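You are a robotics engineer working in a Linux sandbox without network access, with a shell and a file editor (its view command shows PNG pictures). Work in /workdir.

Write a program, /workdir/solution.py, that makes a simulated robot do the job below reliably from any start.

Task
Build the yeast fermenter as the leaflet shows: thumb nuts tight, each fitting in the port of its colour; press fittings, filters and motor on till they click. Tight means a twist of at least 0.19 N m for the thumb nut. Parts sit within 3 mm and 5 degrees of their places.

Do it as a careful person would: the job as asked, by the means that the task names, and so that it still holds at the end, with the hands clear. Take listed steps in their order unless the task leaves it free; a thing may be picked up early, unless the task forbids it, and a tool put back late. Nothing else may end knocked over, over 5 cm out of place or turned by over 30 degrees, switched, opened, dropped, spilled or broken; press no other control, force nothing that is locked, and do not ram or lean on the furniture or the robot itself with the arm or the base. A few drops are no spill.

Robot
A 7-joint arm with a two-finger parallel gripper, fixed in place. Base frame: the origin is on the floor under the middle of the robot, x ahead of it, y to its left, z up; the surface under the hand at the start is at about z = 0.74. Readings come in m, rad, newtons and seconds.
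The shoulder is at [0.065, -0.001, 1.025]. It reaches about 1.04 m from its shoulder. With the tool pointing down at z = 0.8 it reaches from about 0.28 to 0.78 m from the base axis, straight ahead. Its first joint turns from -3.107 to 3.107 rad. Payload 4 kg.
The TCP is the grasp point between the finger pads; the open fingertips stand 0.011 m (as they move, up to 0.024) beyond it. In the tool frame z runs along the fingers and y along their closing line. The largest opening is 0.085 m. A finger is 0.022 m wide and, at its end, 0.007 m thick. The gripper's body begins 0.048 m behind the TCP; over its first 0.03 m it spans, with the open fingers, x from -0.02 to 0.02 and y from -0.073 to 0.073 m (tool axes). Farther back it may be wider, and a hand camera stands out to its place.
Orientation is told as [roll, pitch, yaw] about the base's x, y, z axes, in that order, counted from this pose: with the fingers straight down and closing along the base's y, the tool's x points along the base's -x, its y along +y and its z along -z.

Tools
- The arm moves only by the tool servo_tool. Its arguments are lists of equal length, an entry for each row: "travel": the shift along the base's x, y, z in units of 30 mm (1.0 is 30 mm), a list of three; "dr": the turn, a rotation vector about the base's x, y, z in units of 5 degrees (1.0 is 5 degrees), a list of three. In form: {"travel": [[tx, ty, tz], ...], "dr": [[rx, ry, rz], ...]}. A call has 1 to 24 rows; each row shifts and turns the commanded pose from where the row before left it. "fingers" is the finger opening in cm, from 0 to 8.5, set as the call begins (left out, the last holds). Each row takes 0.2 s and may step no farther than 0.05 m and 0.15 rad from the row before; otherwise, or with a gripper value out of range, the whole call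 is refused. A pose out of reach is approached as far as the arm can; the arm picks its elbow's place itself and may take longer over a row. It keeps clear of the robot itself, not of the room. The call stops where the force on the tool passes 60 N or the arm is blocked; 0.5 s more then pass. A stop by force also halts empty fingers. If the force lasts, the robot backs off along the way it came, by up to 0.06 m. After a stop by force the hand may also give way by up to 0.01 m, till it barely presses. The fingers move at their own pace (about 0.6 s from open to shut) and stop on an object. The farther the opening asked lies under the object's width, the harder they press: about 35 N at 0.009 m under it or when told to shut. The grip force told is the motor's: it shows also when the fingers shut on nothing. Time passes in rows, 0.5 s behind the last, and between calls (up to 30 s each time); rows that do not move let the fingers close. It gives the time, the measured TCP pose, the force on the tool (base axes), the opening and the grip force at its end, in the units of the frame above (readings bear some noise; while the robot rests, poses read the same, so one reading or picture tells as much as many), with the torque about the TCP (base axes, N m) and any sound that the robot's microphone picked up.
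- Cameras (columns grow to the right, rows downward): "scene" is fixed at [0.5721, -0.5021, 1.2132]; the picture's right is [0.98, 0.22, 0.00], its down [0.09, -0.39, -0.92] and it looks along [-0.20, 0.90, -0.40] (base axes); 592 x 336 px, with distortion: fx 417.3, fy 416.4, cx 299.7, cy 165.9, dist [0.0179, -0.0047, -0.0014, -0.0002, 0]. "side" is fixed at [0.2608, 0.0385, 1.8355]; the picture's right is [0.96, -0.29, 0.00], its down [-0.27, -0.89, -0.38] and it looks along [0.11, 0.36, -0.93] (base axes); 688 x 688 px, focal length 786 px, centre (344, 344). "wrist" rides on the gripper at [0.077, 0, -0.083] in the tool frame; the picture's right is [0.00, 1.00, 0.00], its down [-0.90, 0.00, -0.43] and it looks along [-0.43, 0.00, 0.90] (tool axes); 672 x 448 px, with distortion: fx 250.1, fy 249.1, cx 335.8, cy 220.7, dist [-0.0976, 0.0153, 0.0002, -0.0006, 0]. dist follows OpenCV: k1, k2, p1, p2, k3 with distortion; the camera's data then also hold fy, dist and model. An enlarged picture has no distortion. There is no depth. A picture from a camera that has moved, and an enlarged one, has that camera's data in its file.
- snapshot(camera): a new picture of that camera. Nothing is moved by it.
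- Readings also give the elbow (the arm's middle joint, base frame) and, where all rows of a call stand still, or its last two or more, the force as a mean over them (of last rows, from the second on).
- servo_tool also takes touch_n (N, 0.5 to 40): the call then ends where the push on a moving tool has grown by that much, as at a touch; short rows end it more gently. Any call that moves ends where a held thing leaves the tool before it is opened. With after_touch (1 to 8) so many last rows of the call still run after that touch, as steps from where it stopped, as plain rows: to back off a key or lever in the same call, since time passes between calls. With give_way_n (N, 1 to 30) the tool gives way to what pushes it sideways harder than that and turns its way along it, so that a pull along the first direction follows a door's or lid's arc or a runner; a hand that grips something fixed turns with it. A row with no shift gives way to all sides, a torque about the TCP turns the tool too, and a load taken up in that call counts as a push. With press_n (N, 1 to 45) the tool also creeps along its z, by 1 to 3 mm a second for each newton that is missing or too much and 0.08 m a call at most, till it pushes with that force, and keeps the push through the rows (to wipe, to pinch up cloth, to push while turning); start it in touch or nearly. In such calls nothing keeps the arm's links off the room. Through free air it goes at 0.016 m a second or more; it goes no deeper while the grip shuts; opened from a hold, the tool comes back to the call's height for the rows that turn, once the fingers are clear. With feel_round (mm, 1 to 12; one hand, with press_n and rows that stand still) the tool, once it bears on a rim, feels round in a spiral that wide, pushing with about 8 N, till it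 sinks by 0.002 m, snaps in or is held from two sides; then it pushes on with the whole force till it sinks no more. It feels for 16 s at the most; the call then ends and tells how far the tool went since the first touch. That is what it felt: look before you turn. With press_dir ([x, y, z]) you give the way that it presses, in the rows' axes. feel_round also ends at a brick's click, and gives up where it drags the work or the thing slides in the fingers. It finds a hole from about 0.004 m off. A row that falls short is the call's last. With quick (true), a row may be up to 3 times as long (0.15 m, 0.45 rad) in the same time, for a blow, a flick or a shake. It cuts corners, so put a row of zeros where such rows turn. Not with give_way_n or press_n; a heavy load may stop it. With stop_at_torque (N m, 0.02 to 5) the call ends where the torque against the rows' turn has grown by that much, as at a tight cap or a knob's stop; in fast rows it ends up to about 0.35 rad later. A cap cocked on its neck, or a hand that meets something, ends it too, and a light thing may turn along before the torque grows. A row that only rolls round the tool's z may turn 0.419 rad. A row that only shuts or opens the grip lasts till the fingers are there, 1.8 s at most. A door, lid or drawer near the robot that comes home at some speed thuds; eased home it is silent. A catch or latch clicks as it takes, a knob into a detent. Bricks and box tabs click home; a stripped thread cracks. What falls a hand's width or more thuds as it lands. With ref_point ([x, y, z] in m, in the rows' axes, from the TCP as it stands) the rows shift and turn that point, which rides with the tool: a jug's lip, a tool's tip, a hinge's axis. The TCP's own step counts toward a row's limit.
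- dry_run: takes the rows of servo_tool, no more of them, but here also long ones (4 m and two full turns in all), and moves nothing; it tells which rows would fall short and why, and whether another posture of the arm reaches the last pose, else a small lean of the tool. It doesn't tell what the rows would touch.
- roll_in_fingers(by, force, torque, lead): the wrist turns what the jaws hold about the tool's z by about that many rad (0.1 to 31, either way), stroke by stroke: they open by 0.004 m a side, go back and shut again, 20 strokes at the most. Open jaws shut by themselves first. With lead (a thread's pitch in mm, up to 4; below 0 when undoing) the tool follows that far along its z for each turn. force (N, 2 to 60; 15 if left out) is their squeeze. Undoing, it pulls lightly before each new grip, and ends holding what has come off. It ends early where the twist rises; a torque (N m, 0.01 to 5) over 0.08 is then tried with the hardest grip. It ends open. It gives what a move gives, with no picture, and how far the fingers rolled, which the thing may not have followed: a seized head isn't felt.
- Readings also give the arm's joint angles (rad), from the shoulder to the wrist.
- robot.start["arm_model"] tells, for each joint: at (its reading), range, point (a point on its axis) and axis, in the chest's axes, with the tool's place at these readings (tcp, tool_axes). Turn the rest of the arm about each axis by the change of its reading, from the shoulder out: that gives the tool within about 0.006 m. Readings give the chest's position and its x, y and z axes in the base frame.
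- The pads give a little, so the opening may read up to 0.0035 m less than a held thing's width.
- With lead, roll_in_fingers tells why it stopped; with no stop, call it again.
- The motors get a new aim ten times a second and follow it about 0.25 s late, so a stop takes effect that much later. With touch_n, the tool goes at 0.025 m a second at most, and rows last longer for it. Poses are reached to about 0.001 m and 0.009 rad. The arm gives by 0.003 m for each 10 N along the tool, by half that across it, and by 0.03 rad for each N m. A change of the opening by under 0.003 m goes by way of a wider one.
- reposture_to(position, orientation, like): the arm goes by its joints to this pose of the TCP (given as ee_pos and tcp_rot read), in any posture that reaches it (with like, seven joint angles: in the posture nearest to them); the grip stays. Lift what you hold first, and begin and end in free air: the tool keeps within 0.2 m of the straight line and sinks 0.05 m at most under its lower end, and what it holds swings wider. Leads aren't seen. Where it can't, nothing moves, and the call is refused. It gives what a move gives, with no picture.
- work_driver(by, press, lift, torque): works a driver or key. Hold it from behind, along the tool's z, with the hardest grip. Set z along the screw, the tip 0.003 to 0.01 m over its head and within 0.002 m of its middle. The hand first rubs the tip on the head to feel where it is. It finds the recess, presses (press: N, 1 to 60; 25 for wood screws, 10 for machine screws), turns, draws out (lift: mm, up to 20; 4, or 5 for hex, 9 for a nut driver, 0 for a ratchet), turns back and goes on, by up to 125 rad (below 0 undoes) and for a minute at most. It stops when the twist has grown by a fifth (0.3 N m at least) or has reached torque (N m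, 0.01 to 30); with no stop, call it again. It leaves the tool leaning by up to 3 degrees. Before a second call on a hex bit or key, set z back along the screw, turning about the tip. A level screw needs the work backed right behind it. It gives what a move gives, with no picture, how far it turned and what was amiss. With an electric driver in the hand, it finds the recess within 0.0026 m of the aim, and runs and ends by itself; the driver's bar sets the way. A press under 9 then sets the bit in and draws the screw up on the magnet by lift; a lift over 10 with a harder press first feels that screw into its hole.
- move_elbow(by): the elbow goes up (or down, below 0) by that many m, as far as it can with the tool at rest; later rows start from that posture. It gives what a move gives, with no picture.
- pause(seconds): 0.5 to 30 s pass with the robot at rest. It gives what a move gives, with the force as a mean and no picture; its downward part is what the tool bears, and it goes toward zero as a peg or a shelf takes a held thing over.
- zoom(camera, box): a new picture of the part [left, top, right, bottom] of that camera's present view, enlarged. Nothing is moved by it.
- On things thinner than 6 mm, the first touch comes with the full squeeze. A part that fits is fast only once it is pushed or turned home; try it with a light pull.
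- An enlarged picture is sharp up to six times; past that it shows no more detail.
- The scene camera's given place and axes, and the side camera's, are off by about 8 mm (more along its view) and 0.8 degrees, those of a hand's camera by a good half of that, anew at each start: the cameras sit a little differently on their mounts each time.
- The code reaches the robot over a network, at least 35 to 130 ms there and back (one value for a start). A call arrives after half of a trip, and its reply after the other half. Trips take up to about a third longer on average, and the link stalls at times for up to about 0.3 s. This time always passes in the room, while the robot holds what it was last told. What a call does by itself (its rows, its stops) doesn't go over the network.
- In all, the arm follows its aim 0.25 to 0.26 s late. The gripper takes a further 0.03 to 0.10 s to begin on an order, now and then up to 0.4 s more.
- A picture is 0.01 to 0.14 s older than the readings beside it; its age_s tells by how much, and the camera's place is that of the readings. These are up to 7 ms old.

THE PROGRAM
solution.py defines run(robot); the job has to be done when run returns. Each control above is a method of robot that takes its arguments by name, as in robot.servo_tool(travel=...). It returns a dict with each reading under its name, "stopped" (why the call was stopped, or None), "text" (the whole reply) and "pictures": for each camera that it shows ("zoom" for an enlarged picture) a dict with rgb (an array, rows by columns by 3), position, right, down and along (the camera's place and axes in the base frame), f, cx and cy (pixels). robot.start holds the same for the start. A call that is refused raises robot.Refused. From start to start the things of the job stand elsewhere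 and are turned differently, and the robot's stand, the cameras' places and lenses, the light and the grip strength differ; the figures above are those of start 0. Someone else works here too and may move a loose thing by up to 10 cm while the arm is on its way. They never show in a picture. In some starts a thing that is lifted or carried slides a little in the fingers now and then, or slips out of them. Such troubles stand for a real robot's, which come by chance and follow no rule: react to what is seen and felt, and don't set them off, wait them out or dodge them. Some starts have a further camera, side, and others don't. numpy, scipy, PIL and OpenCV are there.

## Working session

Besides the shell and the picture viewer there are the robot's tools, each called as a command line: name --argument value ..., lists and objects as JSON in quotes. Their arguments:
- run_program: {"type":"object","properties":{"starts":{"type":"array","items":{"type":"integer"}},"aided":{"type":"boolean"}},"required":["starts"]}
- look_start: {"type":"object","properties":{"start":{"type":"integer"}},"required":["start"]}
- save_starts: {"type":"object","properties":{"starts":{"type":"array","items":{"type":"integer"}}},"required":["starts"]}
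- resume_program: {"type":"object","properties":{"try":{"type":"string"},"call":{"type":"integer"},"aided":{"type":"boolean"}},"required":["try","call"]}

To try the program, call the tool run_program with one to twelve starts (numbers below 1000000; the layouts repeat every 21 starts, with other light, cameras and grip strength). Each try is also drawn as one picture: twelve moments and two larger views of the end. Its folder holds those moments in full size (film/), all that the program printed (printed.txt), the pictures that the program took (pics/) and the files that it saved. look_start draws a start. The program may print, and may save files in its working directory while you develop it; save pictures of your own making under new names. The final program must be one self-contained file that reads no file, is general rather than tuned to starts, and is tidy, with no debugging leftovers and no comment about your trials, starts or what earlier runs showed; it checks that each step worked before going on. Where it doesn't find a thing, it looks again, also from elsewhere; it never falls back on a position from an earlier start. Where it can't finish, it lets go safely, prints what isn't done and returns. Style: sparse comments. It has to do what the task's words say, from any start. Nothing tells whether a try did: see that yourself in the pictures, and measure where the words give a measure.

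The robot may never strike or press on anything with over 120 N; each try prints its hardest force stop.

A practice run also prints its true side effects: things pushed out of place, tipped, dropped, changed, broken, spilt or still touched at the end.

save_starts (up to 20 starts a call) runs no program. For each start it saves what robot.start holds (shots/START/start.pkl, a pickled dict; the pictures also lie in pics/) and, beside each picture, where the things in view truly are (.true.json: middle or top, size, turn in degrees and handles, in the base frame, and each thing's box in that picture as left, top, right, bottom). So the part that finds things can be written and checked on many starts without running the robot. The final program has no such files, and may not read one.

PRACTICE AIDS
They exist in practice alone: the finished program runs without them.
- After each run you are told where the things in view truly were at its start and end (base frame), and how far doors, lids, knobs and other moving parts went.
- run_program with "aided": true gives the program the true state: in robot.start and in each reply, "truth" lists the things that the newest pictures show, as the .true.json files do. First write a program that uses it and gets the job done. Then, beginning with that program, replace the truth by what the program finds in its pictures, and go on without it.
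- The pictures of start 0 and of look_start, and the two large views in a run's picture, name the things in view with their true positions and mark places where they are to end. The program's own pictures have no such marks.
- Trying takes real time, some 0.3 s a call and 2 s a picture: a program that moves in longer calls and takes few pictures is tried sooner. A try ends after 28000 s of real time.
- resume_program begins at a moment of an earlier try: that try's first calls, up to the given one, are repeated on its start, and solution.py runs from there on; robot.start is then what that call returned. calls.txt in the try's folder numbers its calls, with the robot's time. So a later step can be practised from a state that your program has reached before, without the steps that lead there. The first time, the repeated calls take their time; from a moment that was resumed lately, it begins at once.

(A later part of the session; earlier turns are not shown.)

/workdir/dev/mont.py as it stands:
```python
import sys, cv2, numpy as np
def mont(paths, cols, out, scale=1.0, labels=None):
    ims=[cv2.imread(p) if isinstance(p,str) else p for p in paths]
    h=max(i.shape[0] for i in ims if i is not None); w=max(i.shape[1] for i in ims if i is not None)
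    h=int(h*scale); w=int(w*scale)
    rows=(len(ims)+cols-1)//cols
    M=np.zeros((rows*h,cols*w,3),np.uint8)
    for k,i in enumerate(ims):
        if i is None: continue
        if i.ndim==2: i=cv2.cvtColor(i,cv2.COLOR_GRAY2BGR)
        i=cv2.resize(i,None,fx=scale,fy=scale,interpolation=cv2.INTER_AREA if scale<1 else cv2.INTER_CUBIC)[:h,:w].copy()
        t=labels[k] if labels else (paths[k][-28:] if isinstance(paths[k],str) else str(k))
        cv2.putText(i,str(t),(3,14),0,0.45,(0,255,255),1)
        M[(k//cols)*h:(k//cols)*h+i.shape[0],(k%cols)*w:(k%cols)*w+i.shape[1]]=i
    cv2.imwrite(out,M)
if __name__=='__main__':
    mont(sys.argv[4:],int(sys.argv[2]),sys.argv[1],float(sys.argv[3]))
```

```bash
cd /workdir && sed -n 290,540p src/f_job.py; cat dev/hooks.py dev/build.py dev/data.py
```

```text
            tilt = np.clip(np.degrees(np.arctan2(radius - ahead, 360)) + 6, -6, 36)
            views = [view for side in (-0.25, 0.25) for view in self.scan(azimuth + side, ahead, 370, tilt)]
            if self.find(part, Map(views, part.pose.p, 150 + part.model.radius, self.gains)):
                return
        for shift in (0.0, 0.2):
            if self.find(part, self.chart(self.survey(shift))):
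                return
        raise Trouble(f"the {part.name} is nowhere to be seen")


# ---------------------------------------------------------------- the job

NUT_SEAT, NUT_TORQUE = 153.5, 0.26


class Job(Bench):
    def plan_grip(self, part, tilts=(0, 10, -10, 18, -18, 26, 34, 42)):
        yaws = np.arange(24) * np.pi / 12
        if part.model is IMPELLER:
            yaws = part.pose.yaw + np.pi / 2 + np.arange(6) * np.pi / 3
        elif part.model is PLATE:
            yaws = part.pose.yaw + np.arange(6) * np.pi / 3
        elif part.model is CAGE:
            yaws = part.pose.yaw + np.add.outer(np.arange(4) * np.pi / 2, np.radians([28, 45, 62])).ravel()
        candidates = [(part.grip(yaw, tilt, side), (400 if part.model is NUT else 80) * abs(tilt))
                      for tilt in np.radians(tilts) for yaw in yaws for side in ((1, -1) if part.off else (1,))]
        return self.choose(candidates, part.opening, part, max(part.sunk + 12, part.above_tips + 30))

    def reach_for(self, part):
        """Brings the open fingers round the part."""
        for _ in range(4):
            if part.pose is None:
                self.search(part)
            grip, before = self.plan_grip(part), part.pose
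            self.travel(grip.raised(part.above_tips + 30), part.opening)
            pose = self.measure(part)
            if pose:
                break
            self.search(part)
        else:
            raise Trouble(f"the {part.name} could not be measured")
        part.pose = pose
        grip = grip.turned(wrap(pose.yaw - before.yaw) * UP, before.p).shifted(pose.p - before.p)
        self.arm.line(grip.raised(part.above_tips + 4))
        if self.arm.line(grip, touch_n=8):
            raise Trouble(f"the fingers met something on their way to the {part.name}")

    def holding(self):
        width = self.held.width
        return max(width - 5.0, 0.7) < self.arm.opening < width + 2.5

    def pick(self, part):
        arm = self.arm
        self.reach_for(part)
        arm.fingers(0)
        self.held, self.in_hand = part, arm.hand.inv() @ part.pose
        self.in_hand.p[1] = np.sign(self.in_hand.p[1]) * part.off
        if not self.holding():
            self.held = None
            arm.fingers(part.opening)
            raise Trouble(f"the fingers missed the {part.name}")
        if arm.line(arm.aim.raised(part.sunk + 15), step=20) or not self.holding():
            raise Trouble(f"the {part.name} could not be lifted")

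    @property
    def carried(self):
        return self.arm.hand @ self.in_hand

    def measure_held(self, hiding=()):
        part, arm = self.held, self.arm
        view = arm.view_of(part.bounds(self.carried, 9))
        pose, closing = view.hand @ self.in_hand, view.hand.R[:, 1]
        axes = np.column_stack([np.cross(closing, UP), closing, UP])
        pivot = view.hand([0, 0, fingertips(part.width) - part.pad])
        freedom = Freedom(pose, [0.5, 0.4, 4, 0.03 if part.off else 0.004, 0.03, 0.05 if part.period or part.off else 0], axes, pivot)
        found, share = fit([view], part.model, freedom, grid((2, 1), None, (10, 1), None, (0.1, 0.02), None), hiding=hiding)
        if share > 0.7 * part.trust:
            self.in_hand = view.hand.inv() @ found
        return share > 0.7 * part.trust

    def hand_for(self, pose):
        return pose @ self.in_hand.inv()

    def bring(self, seat, entry, stop=0.0):
        """Holds the part just over its guide, which it meets `entry` above the seat; gives the seat, turned as it suits."""
        part, arm = self.held, self.arm
        step = part.period if part.model in (PLATE, CAGE) else np.pi / 12
        seats = [seat @ Pose([0, 0, stop], turn(yaw)) for yaw in np.arange(0, 2 * np.pi - 0.01, step)]
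        hand = self.choose([(self.hand_for(s), 0) for s in seats], part.opening, lift=entry + 14 - stop)
        seat = (hand @ self.in_hand).raised(-stop)
        self.travel(self.hand_for(seat.raised(entry + 14)))
        if not self.holding() or not self.measure_held():
            raise Trouble(f"the {part.name} is not in the fingers as it should be")
        if not part.period:
            seat = Pose(seat.p, seat.R @ turn(wrap(self.carried.yaw - seat.yaw)))
        arm.line(self.hand_for(seat.raised(entry + 3)), rest=1)
        for _ in range(3):
            miss = (seat.p - self.carried.p) * [1, 1, 0]
            if abs(miss).max() < 0.6:
                break
            arm.line(arm.aim.shifted(miss), rest=1)
        return seat

    def lower(self, seat, to, touch):
        """Lowers the part to a height over its seat, or till it touches; gives the height that it has then."""
        self.arm.line(self.arm.aim.raised(seat.p[2] + to - self.carried.p[2]), touch_n=touch)
        return self.carried.p[2] - seat.p[2]

    def let_go(self, seat, sunk=0.0):
        part = self.held
        self.arm.fingers(part.opening)
        self.held, part.pose, part.sunk, part.placed = None, seat, sunk, True
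        self.arm.line(self.arm.aim.raised(part.above_tips + 30), step=25, rest=1)

    def check_seated(self, part, tolerance=2.5):
        pose = self.measure(part, 2.0, 6.0)
        return pose

    def stack(self, part, height, entry, stop):
        seat = self.bring(self.base.pose.raised(height), entry, stop)
        if self.lower(seat, stop or -4, 6) > stop + 2.5:
            self.measure_held()
            if self.carried.p[2] - seat.p[2] > stop + 2.5:
                raise Trouble(f"the {part.name} does not go down")
        self.let_go(seat)
        self.check_seated(part)

    def roll(self, by):
        """Turns the nut in the fingers; gives how far, and whether it came tight."""
        rolled = 0.0
        while rolled < by - 0.5:
            reply = self.arm.call("roll_in_fingers", by=min(by - rolled, 31.0), force=15, torque=NUT_TORQUE, lead=1.0)
            self.arm.aim = self.arm.hand
            rolled += max(abs(reply["fingers rolled"]), 0.1)
            if reply["stopped"]:
                return rolled, "torque asked" in reply["stopped"]
        return rolled, False

    def start_nut(self, part, stud):
        seat = self.bring(self.base.pose @ Pose(stud + NUT_SEAT * UP), 9)
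        if self.lower(seat, 0, 4) > 9:
            raise Trouble(f"{part.name} does not go on")
        self.roll(27)
        self.let_go(seat.raised(1.5))
        self.check_seated(part)

    def tighten(self, part):
        grip = self.plan_grip(part, (0,))
        self.travel(grip.raised(part.above_tips + 10), part.opening)
        self.arm.line(grip, touch_n=8)
        rolled, tight = self.roll(30)
        self.held = part
        self.let_go(Pose([*part.pose.p[:2], BENCH + NUT_SEAT]))
        self.check_seated(part)
        return rolled, tight

    def press_on(self, part, seat, entry, sunk):
        arm = self.arm
        seat = self.bring(seat, entry)
        arm.heard = ""
        if self.lower(seat, -4, 5) > 6 and "snap" not in arm.heard:
            raise Trouble(f"the {part.name} does not go in")
        for force in (12, 20, 26):
            if "snap" not in arm.heard:
                arm.follow([arm.aim] * 4, press_n=force, press_dir=[0, 0, -1])
        if "snap" not in arm.heard:
            raise Trouble(f"the {part.name} does not click")
        self.let_go(seat, sunk)
        self.check_seated(part)

    def recover(self, part):
        """Draws the hand back after a step that failed."""
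        arm = self.arm
        if self.held and not self.holding():
            self.held = None
        arm.line(arm.aim.raised(50), step=20)

    def install(self, name, step, *where):
        part = self.parts[name]
        for attempts_left in range(4, -1, -1):
            try:
                if self.held is not part:
                    self.pick(part)
                return step(part, *where)
            except Trouble:
                if not attempts_left:
                    raise
                self.recover(part)

    def tighten_nuts(self):
        for name in ("nut 3", "nut 1", "nut 2", "nut 3", "nut 1", "nut 2"):
            self.tighten(self.parts[name])

    def measure_plate(self):
        plate, views = self.plate, []
        for roll in (-0.9, 0.9):
            R = hand_axes(bearing(plate.pose.p - SHOULDER) + np.pi + roll)
            self.travel(Pose(plate.pose.p + 100 * UP, R), 60)
            self.arm.wait(2)
            views.append(self.arm.view_of(plate.bounds(plate.pose, 6)))
        nuts = [(part.model, part.pose) for part in self.parts.values() if part.model is NUT]
        pose, share = fit(views, PLATE, Freedom(plate.pose, [1, 1, 1, 0.01, 0.01, 0.02]), hiding=nuts)
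        if share > plate.trust:
            plate.pose = pose

    def fitting(self, name, colour, stem):
        self.install(name, self.press_on, self.plate.pose @ Pose(PORTS[colour] - stem * UP), stem, stem)

    def filter_on(self, name, fitting):
        below = self.parts[fitting]
        self.install(name, self.press_on, below.pose @ Pose((below.model.height - 10) * UP), 10, 0)

    def steps(self):
        yield "finding the parts", self.take_stock
        for name, *where in (("shaft", 29.5, 28, 0), ("lower impeller", 63.5, 101, 38), ("spacer", 77.5, 87, 23),
                             ("upper impeller", 105.5, 59, 0), ("glass", 22.3, 139, 0), ("cage", 30, 131, 28),
                             ("gasket", 133.3, 28, 0), ("head plate", 145, 20, 0)):
            yield name, partial(self.install, name, self.stack, *where)
        for number, stud in enumerate(STUDS, 1):
            yield f"nut {number}", partial(self.install, f"nut {number}", self.start_nut, stud)
        yield "tightening the nuts", self.tighten_nuts
        yield "measuring the head plate", self.measure_plate
        for name, colour, stem in (("yellow probe", "yellow", 100), ("green probe", "green", 100), ("red probe", "red", 100),
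                                   ("plug", "white", 22), ("condenser", "orange", 22), ("sparger", "blue", 110)):
            yield name, partial(self.fitting, name, colour, stem)
        for name, fitting in (("orange filter", "condenser"), ("blue filter", "sparger")):
            yield name, partial(self.filter_on, name, fitting)
        yield "motor", lambda: self.install("motor", self.press_on, self.plate.pose @ Pose(15.2 * UP), 14, 0)


def run(robot):
    job = Job(robot)
    steps = list(job.steps())
    for done, (_, step) in enumerate(steps):
        try:
            step()
        except Trouble as trouble:
            print(f"Stopped: {trouble}. Not done: {', '.join(name for name, _ in steps[done:])}.")
            break
    else:
        print("The fermenter is built.")


# ---- dev hooks
import pickle, time, re, os, traceback
np.set_printoptions(precision=2, suppress=True, linewidth=200)
COUNT = [0]
FITS = []
T0 = time.time()
TRUTH = {}
JOB = [None]
LOG = open('log.txt', 'w', buffering=1)
def log(*a): print(*a, file=LOG)


class Spy:
    def __init__(self, robot):
        self._r = robot; self.start = robot.start; self.Refused = robot.Refused

    def __getattr__(self, name):
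        def f(**k):
            try: r = getattr(self._r, name)(**k)
            except self.Refused as e:
                COUNT[0] += 1; log(f'  #{COUNT[0]} REFUSED {name} {e}'); raise
            COUNT[0] += 1
            if r.get('truth') is not None: TRUTH[COUNT[0]] = r['truth']
            if name not in ('zoom', 'snapshot'):
                known = ('time_s','ee_pos','tcp_rot','force','mean force','ft_torque','grip_width','finger_force','joint angles','elbow','joints allow','chest')
                extra = [l for l in r['text'].split('\n') if l and not l.startswith(known)]
                o = {a: (round(b, 2) if isinstance(b, float) else b) for a, b in k.items() if a not in ('travel', 'dr', 'position', 'orientation', 'like') and b is not None}
                log(f"  #{COUNT[0]} t={r['time_s']:.0f}/{time.time()-T0:.0f} {name[:5]}{len(k.get('travel',[]))} {o or ''} p={np.round(np.array(r['ee_pos'])*1000,1).tolist()} F={r.get('mean force',r['force'])} T={r['ft_torque']} w={r['grip_width']*1000:.1f}/{r['finger_force']:.0f} j3,7={r['joint angles'][2]:.1f},{r['joint angles'][6]:.1f}", (r['stopped'] or '')[:90], [e[:300] for e in extra if not e.startswith('stopped in row')] or '')
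            return r
        return f


def overlay(v, model, pose, hiding=()):
    im = (255*(v.rgb/255.)**0.8).astype(np.uint8)[...,::-1].copy(); P, T = v.outline(model, pose, hiding)
    if len(P):
        sc = v.scale(pose(P.mean(0))); px, n, w = v.snap(pose(P), T@pose.R.T, max(1.2, 0.3*sc)); uv = v.project(pose(P))
        ok = (abs(((uv-px)*n).sum(1)) < 0.9*max(1, 0.3*sc)) & (w > 0.4)
        for u, o in zip(uv, ok): cv2.circle(im, tuple(np.round(u*16).astype(int)), 12, (255,255,0) if o else (255,0,255), -1, cv2.LINE_AA, 4)
    return im


def mname(model):
    return next((k for k, v in globals().items() if v is model and k.isupper()), 'X')


_fit, _vinit = fit, View.__init__
def _vi(self, picture, hand, mount, opening):
    _vinit(self, picture, hand, mount, opening); self.call = COUNT[0]
    with open('views.pkl', 'ab') as f:
        pickle.dump((COUNT[0], {k: (cv2.imencode('.png', v)[1] if k == 'rgb' else v) for k, v in picture.items()}, hand.p, hand.R, opening, mount.p, mount.R), f)
View.__init__ = _vi
QUIET = [0]
TN = dict(SHAFT='shaft', IMPELLER='impeller', SPACER='spacer', GLASS='glass', CAGE='cage', GASKET='gasket', PLATE='plate', NUT='nut', PROBE='probe', THIN_PROBE='probe', SPARGER='sparger', CONDENSER='condenser', PLUG='plug', FILTER='filter', MOTOR='motor', BASE='base')


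def true_off(model, pose, call):
    c = pose([0, 11.3 if model is PLATE else 0, model.height / 2])
    ts = [t for t in TRUTH.get(call, []) if TN.get(mname(model), '?') in t['name']]
    if not ts: return ''
    t = min(ts, key=lambda t: np.linalg.norm(np.array(t['centre']) * 1000 - c))
    return f"err={c - np.array(t['centre']) * 1000} ttilt={t['tilt']}"


def fit(views, model, freedom, changes=None, blur=0.6, hiding=(), *a, **k):
    pose, share = _fit(views, model, freedom, changes, blur, hiding, *a, **k)
    if QUIET[0]: return pose, share
    P = lambda p: (p.p, p.R)
    who = traceback.extract_stack()[-2].name
    FITS.append(dict(model=mname(model), who=who, views=[(v.call, P(v.hand), P(v.camera), v.opening) for v in views], pose=P(pose), share=share,
                     start=P(freedom.pose), spread=freedom.spread, axes=freedom.axes, pivot=freedom.pivot, hiding=[(mname(m), P(p)) for m, p in hiding], truth=TRUTH.get(views[-1].call)))
    log(f'  fit@{views[-1].call} {who} {mname(model)} {share:.2f} at={pose.p} d={freedom.axes.T @ (pose.p - freedom.pose.p)} r={np.degrees(freedom.axes.T @ twist(pose.R @ freedom.pose.R.T))}', true_off(model, pose, views[-1].call))
    cv2.imwrite(f'fit_{views[-1].call:03d}_{mname(model)}.jpg', overlay(views[-1], model, pose, hiding))
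    pickle.dump(FITS, open('fits.pkl', 'wb'))
    return pose, share


def traced(cls, name, quiet=False, show=lambda self, a, r: r):
    old = getattr(cls, name)
    def new(self, *a, **k):
        QUIET[0] += quiet
        try: r = old(self, *a, **k)
        finally: QUIET[0] -= quiet
        log(f' {name}', *[x.name for x in a if isinstance(x, Part)], show(self, a, r))
        return r
    setattr(cls, name, new)
traced(Bench, 'find', True, lambda s, a, r: (r, a[0].pose and (a[0].pose.p, round(np.degrees(wrap(a[0].pose.yaw))))))
traced(Bench, 'examine', False, lambda s, a, r: f'{r[0]:.2f} {a[2]}')
traced(Bench, 'calibrate', True, lambda s, a, r: (r, (CAMERA.inv() @ s.arm.mount).p))
traced(Bench, 'choose', False, lambda s, a, r: f'roll={wrist_roll(r):.1f} tilt={180-np.degrees(r.lean):.0f} room={clearance(r(hand_cloud(a[1])), s.obstacles(a[2] if len(a) > 2 else None)):.1f} reach={reach_margin(r):.0f}')
traced(Job, 'lower', False, lambda s, a, r: f'{r:.1f} miss={(s.carried.p - a[0].p)[:2]} lean={np.degrees(s.carried.lean):.1f}')
traced(Job, 'roll')
_tinit = Trouble.__init__
def _ti(self, *a): _tinit(self, *a); log('TROUBLE', *a); TROUBLES.append(f'#{COUNT[0]} {str(a[0])[:70]}')
Trouble.__init__ = _ti
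TROUBLES = []


def freeze(x):
    if isinstance(x, Pose): return ('POSE', x.p, x.R)
    if isinstance(x, dict): return {k: freeze(v) for k, v in x.items()}
    return x
def thaw(x):
    if isinstance(x, tuple) and len(x) == 3 and isinstance(x[0], str) and x[0] == 'POSE': return Pose(x[1], x[2])
    if isinstance(x, dict): return {k: thaw(v) for k, v in x.items()}
    return x


def checkpoint(job, tag):
    s = dict(count=COUNT[0], tag=tag, job={k: v for k, v in job.__dict__.items() if k not in ('arm', 'parts', 'held', 'base', 'plate')}, held=job.held and job.held.name,
             parts={n: {k: v for k, v in p.__dict__.items() if k in ('pose', 'placed', 'sunk', 'home')} for n, p in job.parts.items()},
             arm={k: v for k, v in job.arm.__dict__.items() if k in ('aim', 'mount')}, reply={k: v for k, v in job.arm.reply.items() if k != 'pictures'})
    pickle.dump(freeze(s), open(f'ck_{COUNT[0]}.pkl', 'wb'))
    log(f'== {COUNT[0]} {tag}')


def restore(robot, path):
    s = thaw(pickle.load(open(path, 'rb')))
    robot.start = dict(s['reply'], pictures=pickle.load(open('/workdir/shots/0/start.pkl', 'rb'))['pictures'])
    job = Job(robot); job.__dict__.update(s['job']); job.arm.__dict__.update(s['arm']); COUNT[0] = s['count']
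    for n, p in s['parts'].items(): job.parts[n].__dict__.update(p)
    job.held = job.parts[s['held']] if s['held'] else None
    return job, s['tag']


def dev_run(robot, skip=(), until=None):
    pickle.dump(robot.start.get('truth'), open('truth.pkl', 'wb'))
    robot = Spy(robot)
    job, tag = restore(robot, RESUME) if RESUME else (Job(robot), None)
    name = None
    try:
        for name, step in job.steps():
            if tag and name != tag: continue
            tag = None
            if name.startswith(skip): continue
            checkpoint(job, name)
            step()
            if name == until: break
        end = 'END'
    except Trouble as e:
        end = f'GAVE UP at {name}'
    except Exception:
        log(traceback.format_exc()); end = f'CRASH at {name} ' + traceback.format_exc()[-200:]
    pickle.dump(TRUTH, open('truths.pkl', 'wb'))
    log(end); print(end, f'{time.time()-T0:.0f}s cpu {time.process_time():.0f}', TROUBLES[:5])
import sys,glob
# build.py final | build.py EXPFILE [RESUME_CK]
src=''.join(open(f).read() for f in sorted(glob.glob('/workdir/src/*.py')))
if sys.argv[1]!='final':
    src+=open('/workdir/dev/hooks.py').read()+f"RESUME = {repr(sys.argv[2]) if len(sys.argv)>2 else None}\n"+open(sys.argv[1]).read()
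open('/workdir/solution.py','w').write(src.rstrip()+'\n'); compile(src,'s','exec')
import pickle, glob, sys, time, os
exec(''.join(open(f).read() for f in sorted(glob.glob('/workdir/src/*.py'))))
np.set_printoptions(precision=2, suppress=True, linewidth=200)
def records(path):
    out = []
    with open(path + '/views.pkl', 'rb') as f:
        while True:
            try: out.append(pickle.load(f))
            except EOFError: return out
def mkview(r, mount=None):
    c, pic, p, R, op, mp, mR = r
    pic = dict(pic, rgb=cv2.imdecode(pic['rgb'], 1))
    v = View(pic, Pose(p, R), mount or Pose(mp, mR), op); v.call = c; v.rgb = pic['rgb']
    return v
def overlay(v, model, pose, hiding=(), im=None):
    if im is None: im = (255*(v.rgb/255.)**0.8).astype(np.uint8)[...,::-1].copy()
    P, T = v.outline(model, pose, hiding)
    if len(P):
        sc = v.scale(pose(P.mean(0))); px, n, w = v.snap(pose(P), T@pose.R.T, max(1.2, 0.3*sc)); uv = v.project(pose(P))
        ok = (abs(((uv-px)*n).sum(1)) < 0.9*max(1, 0.3*sc)) & (w > 0.4)
        for u, o in zip(uv, ok): cv2.circle(im, tuple(np.round(u*16).astype(int)), 10, (255,255,0) if o else (255,0,255), -1, cv2.LINE_AA, 4)
    return im
sys.path.insert(0, '/workdir/dev')
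from mont import mont
S11 = [1,3,5,7,8,10,11,14,15,16,19,20]
def load11(s):
    r=records(f'runs/011_start{s}'); tr=pickle.load(open(f'runs/011_start{s}/truth.pkl','rb'))
    m=Pose(*pickle.load(open('dev/M11.pkl','rb'))[s])
    return r,tr,m
```

View /workdir/start0/pics/000_side.png

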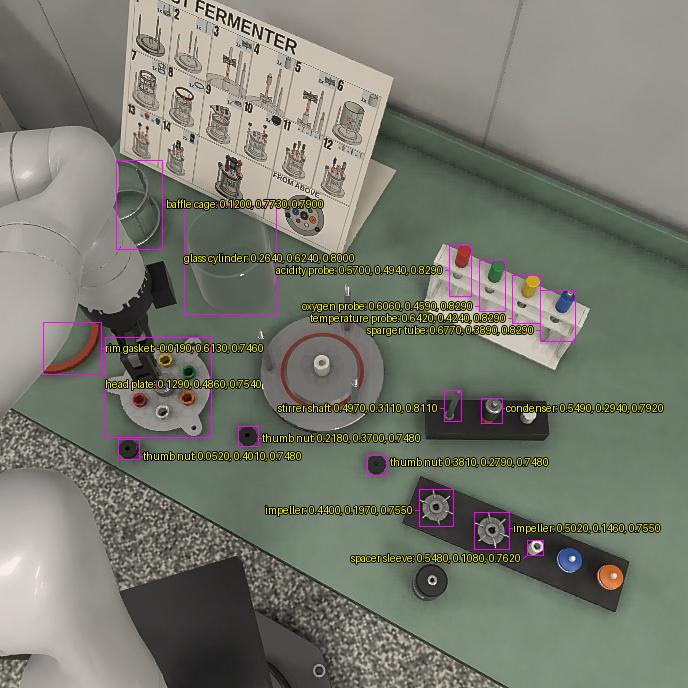

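```bash
cd /workdir && cat dev/exp7.py; grep -v "^ examine\|fit@.* examine" runs/013_start2/log.txt | sed -n '60,150p' | cut -c1-230
```

```text
def run(robot):
    robot = Spy(robot)
    job, tag = restore(robot, RESUME); arm = job.arm
    G = Pose([452.5, 394.7, 740], job.base.pose.R)
    for name, ref, z, entry, stop, offs in (('cage', G, 30, 113, 28, [(2.3, 0), (2.3, 2.1), (2.3, 4.2), (0, 0)]),
            ('gasket', G, 133.3, 10, 0, [(0.8, 0), (2, 0), (2, 1.6), (2, 3.1), (2, 4.7), (0, 0)]),
            ('head plate', job.base.pose, 145, 17, 0, [(1.2, 0), (2.3, 2), (2.3, 4), (0, 0)]),
            ('nut 1', job.base.pose @ Pose(STUDS[0]), 153.5, 8.5, 0, [(1, 0), (1.6, 2), (2.4, 4), (0, 0)])):
        part = job.parts[name]; checkpoint(job, name)
        job.pick(part)
        for r, a in offs:
            log('TEST', name, r, a)
            seat = job.bring(ref.raised(z).shifted(polar(r, a)), entry, stop)
            to = stop or -3 if r == 0 else max(entry - 16, -3)
            h = job.lower(seat, to, 5)
            if h > to + (2 if stop else 4.5):
                arm.follow([arm.aim] * 2, press_n=6, press_dir=[0, 0, -1], feel_round=3)
                log('FELT', job.carried.p - ref.raised(z).p); job.measure_held()
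            if r: arm.line(arm.aim.raised(entry + 5 - (job.carried.p[2] - seat.p[2])), step=15)
        job.let_go(seat); job.check_seated(part)
        if name == 'cage':
            p = job.measure(job.parts['glass'], 3); G = Pose([*p.p[:2], 740], G.R)
    checkpoint(job, 'end')
  #62 t=114/196 servo12 {'fingers': 8.5} p=[457.1, 387.8, 956.3] F=[-0.7, 0.2, 0.6] T=[0.02, -0.01, 0.02] w=84.7/0 j3,7=-0.2,1.2  
  #63 t=115/198 servo2  p=[457.1, 388.0, 956.3] F=[-0.31, 0.02, -0.24] T=[0.02, 0.01, 0.02] w=84.7/0 j3,7=-0.2,1.2  
  fit@64 <genexpr> BASE 0.73 at=[452.41 396.04 739.89] d=[-0.04 -0.06 -0.11] r=[0.   0.   0.04] 
  fit@64 <genexpr> BASE 0.82 at=[452.43 396.03 739.85] d=[-0.02 -0.07 -0.15] r=[0. 0. 0.] 
  fit@64 <genexpr> BASE 0.67 at=[452.39 396.04 739.88] d=[-0.06 -0.05 -0.12] r=[0.   0.   0.16] 
  fit@64 <genexpr> BASE 0.61 at=[452.4  396.04 739.93] d=[-0.05 -0.06 -0.07] r=[ 0.    0.   -3.45] 
  fit@64 <genexpr> BASE 0.74 at=[452.42 396.02 739.89] d=[-0.03 -0.07 -0.11] r=[ 0.    0.   -0.07] 
== 64 shaft
 choose shaft roll=-0.0 tilt=0 room=21.7 reach=148
  #65 t=123/214 servo14 {'fingers': 3.0} p=[541.8, 279.7, 933.7] F=[0.2, -0.6, 0.0] T=[-0.01, -0.04, 0.02] w=29.9/0 j3,7=0.1,0.1  
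  fit@66 measure SHAFT 0.87 at=[541.97 278.91 744.1 ] d=[ 0.06 -0.45  0.1 ] r=[0. 0. 0.] err=[-0.03 -0.09  0.6 ] ttilt=0
  #67 t=124/217 servo1  p=[540.8, 278.2, 909.0] F=[-0.9, 0.5, 1.0] T=[-0.01, 0.0, -0.01] w=29.9/0 j3,7=0.1,0.1  
  #68 t=126/219 servo1 {'touch_n': 8} p=[540.7, 279.0, 875.4] F=[0.3, 0.0, -0.2] T=[-0.01, -0.02, -0.01] w=29.9/0 j3,7=0.2,0.1  
  #69 t=128/221 servo1 {'fingers': 0.0} p=[540.8, 278.8, 875.7] F=[0.11, -0.42, -0.12] T=[-0.04, -0.02, -0.02] w=7.8/32 j3,7=0.2,0.1  
  #70 t=129/224 servo3  p=[540.7, 278.8, 917.7] F=[0.1, -0.2, -0.7] T=[0.05, -0.01, -0.04] w=7.8/32 j3,7=0.2,0.1  
 choose roll=-0.0 tilt=0 room=30.0 reach=141
  #71 t=133/233 servo16  p=[451.7, 394.1, 943.9] F=[-0.2, -0.8, -1.2] T=[0.0, -0.03, 0.02] w=7.8/33 j3,7=0.1,0.0  
  fit@72 measure_held SHAFT 0.85 at=[452.88 395.26 811.81] d=[-0.17  0.29 -0.49] r=[ 0.1   0.29 -0.  ] err=[-0.58 -0.06 -0.69] ttilt=0
  #73 t=135/237 servo2  p=[452.0, 394.8, 934.0] F=[-0.2, -0.8, -0.5] T=[-0.02, 0.04, -0.03] w=7.8/32 j3,7=0.1,0.0  
  #74 t=137/241 servo1 {'touch_n': 6} p=[452.3, 395.0, 901.6] F=[0.3, -0.6, -0.1] T=[0.03, -0.03, -0.03] w=7.8/32 j3,7=0.1,0.0 stopped in row 1: the force on the tool changed by as much as was asked; the commanded pos 
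 lower 0.0 miss=[ 0.12 -0.27] lean=0.1
  #75 t=139/244 servo1 {'fingers': 3.0} p=[452.3, 395.0, 901.6] F=[0.0, 0.21, 0.11] T=[0.0, 0.01, -0.01] w=29.7/0 j3,7=0.1,0.0  
  #76 t=140/246 servo4  p=[450.8, 395.1, 960.7] F=[0.6, -0.2, -0.3] T=[0.0, 0.01, -0.01] w=29.7/0 j3,7=0.1,0.0  
  fit@77 measure SHAFT 0.88 at=[452.04 395.81 770.35] d=[-0.39 -0.21  0.85] r=[0. 0. 0.] err=[ 0.04 -0.19  0.85] ttilt=0
== 77 lower impeller
 choose lower impeller roll=-0.7 tilt=0 room=29.1 reach=202
  #78 t=144/253 servo14 {'fingers': 6.2} p=[464.0, 204.1, 813.6] F=[0.1, -0.1, 0.4] T=[0.02, 0.0, 0.0] w=63.0/0 j3,7=0.3,-0.5  
  fit@79 measure IMPELLER 0.77 at=[466.85 202.35 748.75] d=[ 0.83 -0.04  0.75] r=[ 0.  0. -0.] err=[0.85 0.35 0.75] ttilt=0
  #80 t=146/257 servo1  p=[466.0, 203.3, 788.9] F=[0.3, -0.1, 0.8] T=[0.0, 0.0, -0.01] w=63.0/0 j3,7=0.3,-0.5  
  #81 t=147/259 servo1 {'touch_n': 8} p=[465.3, 202.5, 772.8] F=[0.0, 0.1, 0.1] T=[0.0, 0.03, 0.03] w=63.0/0 j3,7=0.3,-0.5  
  #82 t=149/263 servo1 {'fingers': 0.0} p=[465.5, 202.7, 773.3] F=[0.05, -0.13, 0.4] T=[-0.03, -0.04, -0.01] w=48.0/32 j3,7=0.3,-0.5  
  #83 t=150/266 servo1  p=[466.0, 203.2, 788.1] F=[-0.1, 0.1, -0.9] T=[-0.03, -0.03, 0.02] w=48.0/31 j3,7=0.3,-0.5  
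 choose roll=-0.0 tilt=0 room=9.6 reach=151
  #84 t=154/276 servo18  p=[450.3, 395.6, 942.6] F=[0.5, 0.0, 0.4] T=[-0.01, -0.02, 0.03] w=48.0/31 j3,7=0.1,0.0  
  fit@85 measure_held IMPELLER 0.83 at=[450.66 396.21 918.29] d=[ 0.74 -0.17  0.24] r=[-0.28  0.34  0.31] err=[0.65 1.15 0.29] ttilt=1
  #86 t=156/280 servo2  p=[450.8, 395.9, 931.7] F=[-0.6, -0.2, -0.5] T=[0.02, -0.02, 0.04] w=48.0/31 j3,7=0.1,0.0  
  #87 t=157/282 servo2  p=[451.6, 395.9, 931.0] F=[0.2, 0.6, -0.2] T=[0.01, 0.0, -0.02] w=48.0/31 j3,7=0.1,0.0  
  #88 t=160/289 servo2 {'touch_n': 6} p=[451.7, 396.1, 866.3] F=[0.3, 0.5, -0.5] T=[0.0, -0.02, -0.02] w=48.0/32 j3,7=0.1,0.0  
 lower 38.5 miss=[-0.3   0.43] lean=0.3
  #89 t=161/291 servo1 {'fingers': 6.2} p=[452.5, 396.7, 866.7] F=[0.0, -0.15, -0.06] T=[0.0, 0.0, -0.02] w=61.7/0 j3,7=0.1,0.0  
  #90 t=162/293 servo3  p=[452.7, 396.0, 908.6] F=[-0.9, -0.2, 0.4] T=[0.01, 0.0, 0.01] w=61.7/0 j3,7=0.1,0.0  
  fit@91 measure IMPELLER 0.86 at=[452.76 396.39 804.43] d=[0.33 0.36 0.93] r=[ 0.    0.   -1.76] err=[-0.24  0.39  0.43] ttilt=0
== 91 spacer
 choose spacer roll=-1.0 tilt=0 room=22.3 reach=208
  #92 t=168/301 servo20 {'fingers': 3.2} p=[564.6, 105.6, 829.4] F=[0.1, -0.5, 0.2] T=[-0.03, -0.01, 0.03] w=32.1/0 j3,7=0.4,-0.7  
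  fit@93 measure SPACER 0.93 at=[564.76 103.21 747.71] d=[ 0.06 -0.03 -0.29] r=[0. 0. 0.] err=[-0.24  0.21 -0.29] ttilt=0
  #94 t=169/304 servo1  p=[565.0, 104.5, 803.8] F=[0.4, -0.5, -0.5] T=[0.0, 0.01, 0.03] w=32.1/0 j3,7=0.4,-0.7  
  #95 t=170/306 servo1 {'touch_n': 8} p=[565.7, 104.6, 776.1] F=[-0.1, -0.2, -0.2] T=[-0.01, 0.0, 0.03] w=32.1/0 j3,7=0.4,-0.7  
  #96 t=172/307 servo1 {'fingers': 0.0} p=[565.6, 104.7, 776.1] F=[0.12, 0.16, 0.11] T=[0.0, -0.01, 0.0] w=15.9/32 j3,7=0.4,-0.7  
  #97 t=172/309 servo1  p=[565.4, 103.5, 791.3] F=[0.3, 0.4, 0.3] T=[0.01, 0.0, 0.0] w=15.9/31 j3,7=0.4,-0.7  
 choose roll=-0.0 tilt=0 room=10.8 reach=149
  #98 t=178/321 servo22  p=[451.1, 397.5, 945.5] F=[0.6, 0.5, -0.2] T=[0.02, -0.01, -0.01] w=15.9/32 j3,7=0.1,0.0  
  fit@99 measure_held SPACER 0.77 at=[451.01 397.36 917.37] d=[ 0.55 -0.11  0.27] r=[-0.03  0.08  0.  ] err=[-0.99 -0.63 -0.63] ttilt=0
  #100 t=179/325 servo2  p=[452.3, 396.4, 935.4] F=[-0.2, -0.7, -0.9] T=[0.01, 0.02, 0.0] w=15.9/32 j3,7=0.1,0.0  
  #101 t=182/332 servo2 {'touch_n': 6} p=[452.2, 396.2, 867.9] F=[-0.4, 0.6, -0.1] T=[-0.01, -0.01, 0.0] w=15.9/31 j3,7=0.1,0.0  
 lower 22.3 miss=[-0.33 -0.02] lean=0.2
  #102 t=183/333 servo1 {'fingers': 3.2} p=[452.2, 396.2, 868.3] F=[0.24, -0.05, -0.13] T=[-0.03, 0.02, 0.01] w=32.2/0 j3,7=0.1,0.0  
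  #103 t=185/334 servo4  p=[451.3, 396.7, 922.1] F=[0.4, -0.4, 0.3] T=[-0.01, -0.01, -0.02] w=32.2/0 j3,7=0.1,0.0  
  fit@104 measure SPACER 0.86 at=[452.35 395.77 816.76] d=[-0.08 -0.26 -0.74] r=[0. 0. 0.] err=[-0.65 -0.23 -1.24] ttilt=0
== 104 upper impeller
 choose upper impeller roll=-0.6 tilt=0 room=30.0 reach=233
  #105 t=189/341 servo16 {'fingers': 6.2} p=[520.0, 146.3, 811.0] F=[0.1, 0.2, 0.0] T=[0.01, -0.02, -0.01] w=62.0/0 j3,7=0.3,-0.3  
  fit@106 measure IMPELLER 0.81 at=[524.   145.68 748.85] d=[ 1.69 -0.1   0.85] r=[0.   0.   0.27] err=[ 1.   -0.32  0.85] ttilt=0
  #107 t=190/344 servo1  p=[522.1, 147.3, 786.7] F=[-0.6, 0.4, -1.3] T=[0.0, -0.01, -0.01] w=62.0/0 j3,7=0.3,-0.3  
  #108 t=192/346 servo1 {'touch_n': 8} p=[522.6, 146.1, 771.1] F=[0.4, -0.5, 0.3] T=[-0.01, 0.03, 0.0] w=62.0/0 j3,7=0.3,-0.3  
  #109 t=193/349 servo1 {'fingers': 0.0} p=[522.8, 146.2, 771.4] F=[0.19, 0.13, 0.03] T=[-0.02, 0.01, -0.02] w=47.9/31 j3,7=0.3,-0.3  
  #110 t=194/351 servo1  p=[524.0, 146.4, 786.5] F=[-0.1, -0.1, 1.4] T=[0.04, 0.0, -0.01] w=47.9/32 j3,7=0.3,-0.3  
 choose roll=-0.0 tilt=0 room=11.6 reach=150
  #111 t=198/362 servo18  p=[450.2, 397.5, 940.9] F=[0.6, 0.1, -0.6] T=[-0.03, 0.01, 0.01] w=47.9/32 j3,7=0.1,0.0  
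  fit@112 measure_held IMPELLER 0.83 at=[450.4  397.86 918.51] d=[ 0.87 -0.14  0.17] r=[-0.23  0.66  0.24] err=[0.38 0.79 0.51] ttilt=1
  #113 t=200/366 servo2  p=[451.5, 397.9, 929.3] F=[-0.7, -0.5, -0.9] T=[-0.03, 0.01, 0.0] w=47.9/32 j3,7=0.1,0.0  
  #114 t=201/369 servo2  p=[452.7, 395.3, 929.3] F=[0.0, -0.2, -0.6] T=[0.0, 0.01, 0.0] w=47.9/31 j3,7=0.1,0.0  
  #115 t=202/371 servo2  p=[452.0, 395.6, 929.3] F=[0.2, 0.0, -0.8] T=[-0.01, -0.02, 0.02] w=47.9/31 j3,7=0.1,0.0  
  #116 t=205/379 servo2 {'touch_n': 6} p=[452.1, 395.4, 869.3] F=[-0.4, -0.2, 0.5] T=[0.0, 0.01, 0.01] w=47.9/32 j3,7=0.1,0.0 stopped in row 2: the force on the tool changed by as much as was asked; the commanded pos 
 lower 1.4 miss=[-0.25 -0.51] lean=0.1
  #117 t=206/381 servo1 {'fingers': 6.2} p=[452.2, 395.2, 868.1] F=[-0.05, -0.09, -0.1] T=[-0.02, 0.04, -0.01] w=62.1/0 j3,7=0.1,0.0  
  #118 t=208/383 servo3  p=[451.5, 397.1, 911.0] F=[0.3, -0.1, -0.1] T=[0.0, 0.0, -0.01] w=62.1/0 j3,7=0.1,0.0  
  fit@119 measure IMPELLER 0.85 at=[452.48 396.05 846.36] d=[0.05 0.02 0.86] r=[ 0.   -0.   -0.46] err=[0.48 0.05 0.36] ttilt=0
== 119 glass
 choose glass roll=0.3 tilt=0 room=30.0 reach=30
  #120 t=212/388 servo13 {'fingers': 2.0} p=[286.5, 645.0, 913.7] F=[-0.1, -0.1, 0.2] T=[0.04, 0.02, 0.01] w=19.6/0 j3,7=-0.1,0.3  
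  fit@121 measure GLASS 0.46 at=[344.64 643.17 739.89] d=[-0.   -0.01 -0.11] r=[0. 0. 0.] err=[-0.36  0.17 -0.11] ttilt=0
  #122 t=213/391 servo1  p=[287.6, 643.6, 887.3] F=[-0.1, -0.7, -0.3] T=[0.0, 0.02, -0.03] w=19.6/0 j3,7=-0.1,0.3  
  #123 t=215/394 servo1 {'touch_n': 8} p=[285.0, 643.7, 858.1] F=[-0.9, 0.2, 0.3] T=[0.0, -0.01, 0.0] w=19.6/0 j3,7=-0.1,0.3  
  #124 t=216/396 servo1 {'fingers': 0.0} p=[285.3, 643.5, 858.2] F=[-0.03, -0.36, 0.26] T=[-0.04, -0.01, 0.0] w=5.1/31 j3,7=-0.1,0.3  
  #125 t=217/397 servo1  p=[286.2, 643.6, 871.9] F=[0.8, -0.2, -3.8] T=[0.02, 0.25, -0.01] w=5.1/30 j3,7=-0.1,0.3  
 choose roll=-0.1 tilt=0 room=7.8 reach=143
  #126 t=221/405 servo17  p=[412.1, 438.0, 1034.1] F=[0.2, 0.8, -3.8] T=[0.14, 0.11, -0.01] w=5.1/30 j3,7=0.0,-0.1  
  fit@127 measure_held GLASS 0.72 at=[452.58 398.05 915.16] d=[-0.32 -1.23 -0.68] r=[-0.39 -0.07  0.46] err=[-0.28 -0.32 -0.84] ttilt=0
  #128 t=223/409 servo2  p=[411.8, 438.2, 1022.8] F=[0.3, -0.1, -3.4] T=[0.13, 0.19, 0.03] w=5.1/30 j3,7=0.0,-0.1  
  #129 t=224/411 servo2  p=[411.0, 437.0, 1022.7] F=[0.2, 0.4, -3.6] T=[0.15, 0.17, 0.0] w=5.1/31 j3,7=0.0,-0.1  
```

```bash
cd /workdir && python3 - <<'E'
import pickle,glob,numpy as np
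for s in sorted(int(x.split('/')[-1]) for x in glob.glob('shots/*') if x.split('/')[-1].isdigit()):
    d=pickle.load(open(f'shots/{s}/start.pkl','rb'))
    p=np.array(d['ee_pos'])*1000
    print(s,np.round(p),'az',round(np.degrees(np.arctan2(p[1],p[0]-60))),'r',round(np.hypot(p[1],p[0]-60)),np.round(d['tcp_rot'],2),np.round(d['joint angles'],2), np.round(np.array(d['elbow'])*1000))
E
head -12 runs/012_start6/log.txt | cut -c1-260; ls runs/012_start6
```

```text
0 [ 145.  437. 1019.] az 79 r 445 [0. 0. 0.] [ 1.33  0.35 -0.07  1.52  0.02  1.27  1.74] [ 100.  139. 1417.]
1 [ 441. -131. 1110.] az -19 r 403 [0. 0. 0.] [ 0.04  0.22  0.49  1.42 -0.1   1.52 -2.7 ] [ 152.   -4. 1432.]
2 [ 218.  376. 1077.] az 67 r 408 [0. 0. 0.] [ 1.15  0.23 -0.03  1.49  0.    1.42  1.97] [ 103.   85. 1433.]
3 [ 404.  316. 1013.] az 43 r 468 [0. 0. 0.] [ 0.64  0.41 -0.15  1.45  0.06  1.28  2.35] [ 201.   98. 1413.]
4 [ 213.  310. 1108.] az 64 r 346 [0. 0. 0.] [1.11 0.08 0.   1.58 0.   1.48 2.04] [  79.   28. 1441.]
5 [ 469.  -21. 1047.] az -3 r 410 [ 0. -0. -0.] [ 2.18 -0.78  1.44  1.59  0.77  1.64  2.42] [ 236. -232. 1330.]
6 [  62.  371. 1071.] az 90 r 371 [0. 0. 0.] [ 1.55  0.15 -0.01  1.61  0.    1.38  1.58] [  66.   62. 1438.]
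7 [ 246. -389. 1046.] az -64 r 431 [0. 0. 0.] [-1.11  0.3   0.03  1.5  -0.01  1.34 -2.  ] [ 114. -113. 1427.]
8 [ 473.  254. 1079.] az 32 r 485 [0. 0. 0.] [ 0.33  0.45 -0.38  1.21  0.16  1.52  2.46] [ 236.   51. 1406.]
9 [ 431. -330. 1076.] az -42 r 497 [0. 0. 0.] [-0.56  0.45  0.28  1.18 -0.12  1.52 -2.31] [ 214. -105. 1402.]
10 [ 505.  -10. 1053.] az -1 r 445 [0. 0. 0.] [-0.69  0.56 -1.14  1.41  0.5   1.49  2.71] [ 223. -143. 1384.]
11 [ 194.  417. 1072.] az 72 r 438 [0. 0. 0.] [ 1.25  0.31 -0.02  1.41  0.    1.43  1.88] [ 104.  121. 1424.]
12 [ 433.  -80. 1100.] az -12 r 381 [0. 0. 0.] [ 0.28  0.17  0.61  1.52 -0.1   1.48 -2.81] [ 133.   16. 1439.]
13 [  87.  366. 1101.] az 86 r 367 [0. 0. 0.] [ 1.47  0.13 -0.03  1.54  0.    1.47  1.64] [  69.   54. 1445.]
14 [ 436. -145. 1056.] az -21 r 403 [0. 0. 0.] [-0.    0.24  0.47  1.57 -0.11  1.35 -2.65] [ 161.   -5. 1431.]
15 [ 442.  310. 1071.] az 39 r 492 [0. 0. 0.] [ 0.62  0.44 -0.1   1.21  0.04  1.49  2.43] [ 211.  100. 1406.]
16 [ 222.  413. 1066.] az 69 r 444 [0. 0. 0.] [ 1.18  0.32 -0.02  1.4   0.01  1.42  1.94] [ 115.  120. 1424.]
17 [ 198.  415. 1088.] az 72 r 437 [0. 0. 0.] [ 1.24  0.3  -0.01  1.36  0.    1.48  1.89] [ 104.  115. 1428.]
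18 [ 419. -189. 1104.] az -28 r 406 [0. 0. 0.] [-0.2   0.22  0.38  1.43 -0.08  1.51 -2.57] [ 148.  -24. 1436.]
19 [ 539.   70. 1005.] az 8 r 484 [0. 0. 0.] [-0.39  0.62 -0.95  1.39  0.51  1.39  2.58] [ 281.  -99. 1369.]
20 [ 178.  332. 1104.] az 70 r 352 [0. 0. 0.] [1.23 0.09 0.   1.57 0.   1.48 1.92] [  77.   35. 1449.]
21 [ 432.  329. 1068.] az 41 r 497 [0. 0. 0.] [ 0.72  0.45 -0.    1.2   0.    1.49  2.42] [ 199.  116. 1402.]
22 [ 460.   14. 1066.] az 2 r 400 [0. 0. 0.] [-0.82  0.73 -1.65  1.52  0.73  1.66  2.37] [ 243. -208. 1344.]
23 [ 543.  -18. 1014.] az -2 r 484 [0. 0. 0.] [ 0.34  0.48  0.61  1.41 -0.27  1.34 -2.87] [ 251.   56. 1396.]
24 [ 141.  438. 1054.] az 80 r 445 [0. 0. 0.] [ 1.33  0.33 -0.08  1.43  0.03  1.38  1.73] [  98.  131. 1425.]
25 [ 543.  -32. 1011.] az -4 r 484 [ 0. -0.  0.] [ 0.39  0.51  0.75  1.42 -0.35  1.35 -2.77] [ 254.   71. 1389.]
26 [ 353. -294. 1091.] az -45 r 415 [0. 0. 0.] [-0.76  0.25  0.04  1.43 -0.01  1.47 -2.34] [ 130.  -76. 1433.]
27 [ 123.  356. 1087.] az 80 r 361 [0. 0. 0.] [ 1.38  0.12 -0.01  1.6   0.    1.42  1.75] [  76.   48. 1443.]
28 [ 221. -403. 1047.] az -68 r 434 [0. 0. 0.] [-1.2   0.31 -0.    1.49  0.    1.35 -1.95] [ 102. -121. 1426.]
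29 [ 522.  149. 1091.] az 18 r 486 [0. 0. 0.] [-0.09  0.51 -0.74  1.16  0.34  1.58  2.57] [ 260.  -29. 1396.]
30 [ 458.  -42. 1067.] az -6 r 401 [ 0. -0. -0.] [ 2.11 -0.75  1.41  1.57  0.74  1.68  2.48] [ 214. -238. 1338.]
31 [ 460.   -8. 1111.] az -1 r 400 [ 0. -0.  0.] [ 2.21 -0.7   1.39  1.44  0.71  1.78  2.45] [ 227. -209. 1353.]
32 [ 457.   52. 1094.] az 7 r 400 [ 0.  0. -0.] [-0.72  0.63 -1.56  1.44  0.64  1.67  2.37] [ 237. -171. 1368.]
33 [ 456.  -55. 1110.] az -8 r 400 [0. 0. 0.] [ 0.21  0.21  0.45  1.43 -0.09  1.52 -2.9 ] [ 150.   13. 1436.]
34 [ 328.  322. 1026.] az 50 r 419 [0. 0. 0.] [ 0.85  0.29 -0.04  1.58  0.01  1.27  2.26] [ 142.   89. 1426.]
35 [ 532. -109. 1011.] az -13 r 485 [0. 0. 0.] [ 0.22  0.51  0.74  1.41 -0.34  1.35 -2.61] [ 266.   38. 1391.]
36 [ 310. -339. 1024.] az -54 r 421 [0. 0. 0.] [-0.93  0.29  0.01  1.58 -0.    1.27 -2.2 ] [ 131. -102. 1425.]
37 [ 136.  439. 1062.] az 80 r 446 [0. 0. 0.] [ 1.35  0.33 -0.08  1.4   0.02  1.41  1.72] [  96.  134. 1419.]
38 [ 172.  335. 1105.] az 71 r 353 [0. 0. 0.] [1.24 0.09 0.   1.57 0.   1.48 1.9 ] [  76.   38. 1441.]
39 [ 450.  -95. 1080.] az -14 r 401 [0. 0. 0.] [ 0.    0.22  0.31  1.51 -0.07  1.43 -2.83] [ 151.   -4. 1434.]
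== 0 finding the parts
  #1 REFUSED reposture_to it found no way there; nothing moved
  #2 t=7/8 servo14 {'fingers': 8.5} p=[62.9, 376.2, 1140.2] F=[-0.2, -0.3, 0.3] T=[0.02, 0.05, 0.04] w=85.5/0 j3,7=-1.7,-0.2  
  #3 t=8/9 move_0 {'by': 0.3} p=[62.8, 376.2, 1140.3] F=[0.1, -0.1, 0.6] T=[-0.01, 0.0, 0.03] w=85.5/0 j3,7=-1.7,-0.2  ['out of reach, approached as far as the arm can: row 1']
  #4 t=9/10 servo1  p=[61.5, 375.5, 1142.1] F=[-0.7, 0.4, 1.1] T=[-0.01, 0.0, 0.0] w=85.5/0 j3,7=-1.7,-0.2  
  #5 t=10/11 servo2  p=[61.6, 375.5, 1142.1] F=[0.01, 0.05, 0.13] T=[0.04, -0.02, 0.01] w=85.5/0 j3,7=-1.7,-0.2  
Traceback (most recent call last):
  File "solution.py", line 1457, in dev_run
    step()
    ~~~~^^
  File "solution.py", line 1030, in take_stock
    self.find_base()
calls.txt
ck_0.pkl
film
film.png
log.txt
pics
printed.txt
solution.py
truth.pkl
truths.pkl
views.pkl
```

```bash
cd /workdir && python3 - <<'E'
import pickle,glob,numpy as np,json,collections
R=collections.defaultdict(list)
for s in range(40):
    seen={}
    for f in glob.glob(f'shots/{s}/**/*.true.json',recursive=True):
        d=json.load(open(f))
        d=d if isinstance(d,list) else d.get('things',d)
        for t in d:
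            c=t.get('centre') or t.get('middle') or t.get('top')
            seen[(t['name'],round(c[0],2),round(c[1],2))]=c
    for (n,_,_),c in seen.items(): R[n].append((round(np.hypot(c[0]-.06,c[1])*1000),s))
for n,v in R.items():
    v.sort(); print(n,len(v),v[:3],v[-4:])
E
grep -h "find base" runs/012_*/log.txt | head; grep -n "TEST nut\|roll\|lower" runs/015_start2/log.txt | tail -12 | cut -c1-200; grep -h "roll_" runs/00[6-9]*/printed.txt runs/010*/printed.txt | cut -c1-330 | head -20
```

```text
stirrer shaft 40 [(408, 12), (408, 33), (418, 1)] [(590, 16), (590, 37), (595, 11), (595, 32)]
impeller 80 [(316, 1), (316, 22), (326, 9)] [(496, 16), (496, 37), (517, 11), (517, 32)]
spacer sleeve 40 [(360, 6), (360, 27), (370, 12)] [(544, 16), (544, 37), (547, 11), (547, 32)]
glass cylinder 40 [(522, 5), (522, 26), (526, 14)] [(699, 38), (701, 20), (703, 2), (703, 23)]
baffle cage 40 [(585, 5), (585, 26), (629, 7)] [(775, 21), (777, 13), (777, 34), (782, 20)]
rim gasket 40 [(458, 7), (458, 28), (472, 5)] [(680, 38), (684, 13), (684, 34), (691, 20)]
head plate 40 [(335, 5), (335, 26), (342, 7)] [(521, 34), (529, 20), (533, 10), (533, 31)]
thumb nut 120 [(225, 14), (225, 35), (236, 15)] [(717, 10), (717, 31), (729, 13), (729, 34)]
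acidity probe 40 [(511, 12), (511, 33), (530, 9)] [(706, 32), (710, 0), (710, 20), (710, 21)]
oxygen probe 40 [(519, 12), (519, 33), (563, 9)] [(716, 16), (716, 37), (737, 11), (737, 32)]
temperature probe 40 [(531, 12), (531, 33), (598, 9)] [(743, 16), (743, 37), (769, 11), (769, 32)]
sparger tube 40 [(547, 12), (547, 33), (626, 8)] [(771, 16), (771, 37), (803, 11), (803, 32)]
condenser 40 [(422, 12), (422, 33), (433, 9)] [(597, 16), (597, 37), (622, 11), (622, 32)]
197:TEST nut 1 1 0
198: choose roll=-0.0 tilt=0 room=7.8 reach=61
203: lower 5.5 miss=[-0.72  0.38] lean=0.1
208:TEST nut 1 1.6 2
209: choose roll=-0.0 tilt=1 room=6.7 reach=58
217: lower 6.1 miss=[ 0.98 -1.09] lean=0.3
222:TEST nut 1 2.4 4
223: choose roll=-0.0 tilt=1 room=6.4 reach=61
228: lower 7.8 miss=[0.92 1.05] lean=0.6
233:TEST nut 1 0 0
234: choose roll=-0.0 tilt=2 room=7.3 reach=53
239: lower 6.7 miss=[0.31 0.44] lean=0.1
  #133 t=230/276 roll_0 {'by': 31.0, 'force': 15.0, 'torque': 0.25, 'lead': 1.0} p=[400.9, 485.6, 923.5] F=[0.06, 0.1, -0.25] T=[0.03, 0.01, -0.03] w=37.0/0 j3,7=0.6,-3.0  ['fingers rolled: 15.708', 'strokes: 6']
  #135 t=302/503 roll_0 {'by': 31.0, 'force': 15.0, 'torque': 0.25, 'lead': 1.0} p=[401.2, 486.3, 921.1] F=[0.0, 0.35, -0.01] T=[-0.03, 0.02, 0.03] w=37.0/0 j3,7=0.5,-2.9  ['fingers rolled: 15.533', 'strokes: 6']
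  #137 t=366/728 roll_0 {'by': 31.0, 'force': 15.0, 'torque': 0.25, 'lead': 1.0} p=[400.9, 485.9, 920.0] F=[0.19, 0.18, 0.15] T=[-0.01, 0.06, 0.01] w=37.0/0 j3,7=0.5,-2.7 the twist at the wrist rose to the torque asked for ['fingers rolled: 9.198', 'strokes: 7', 'stopped: the twist at the wrist rose to the torque asked for']
```

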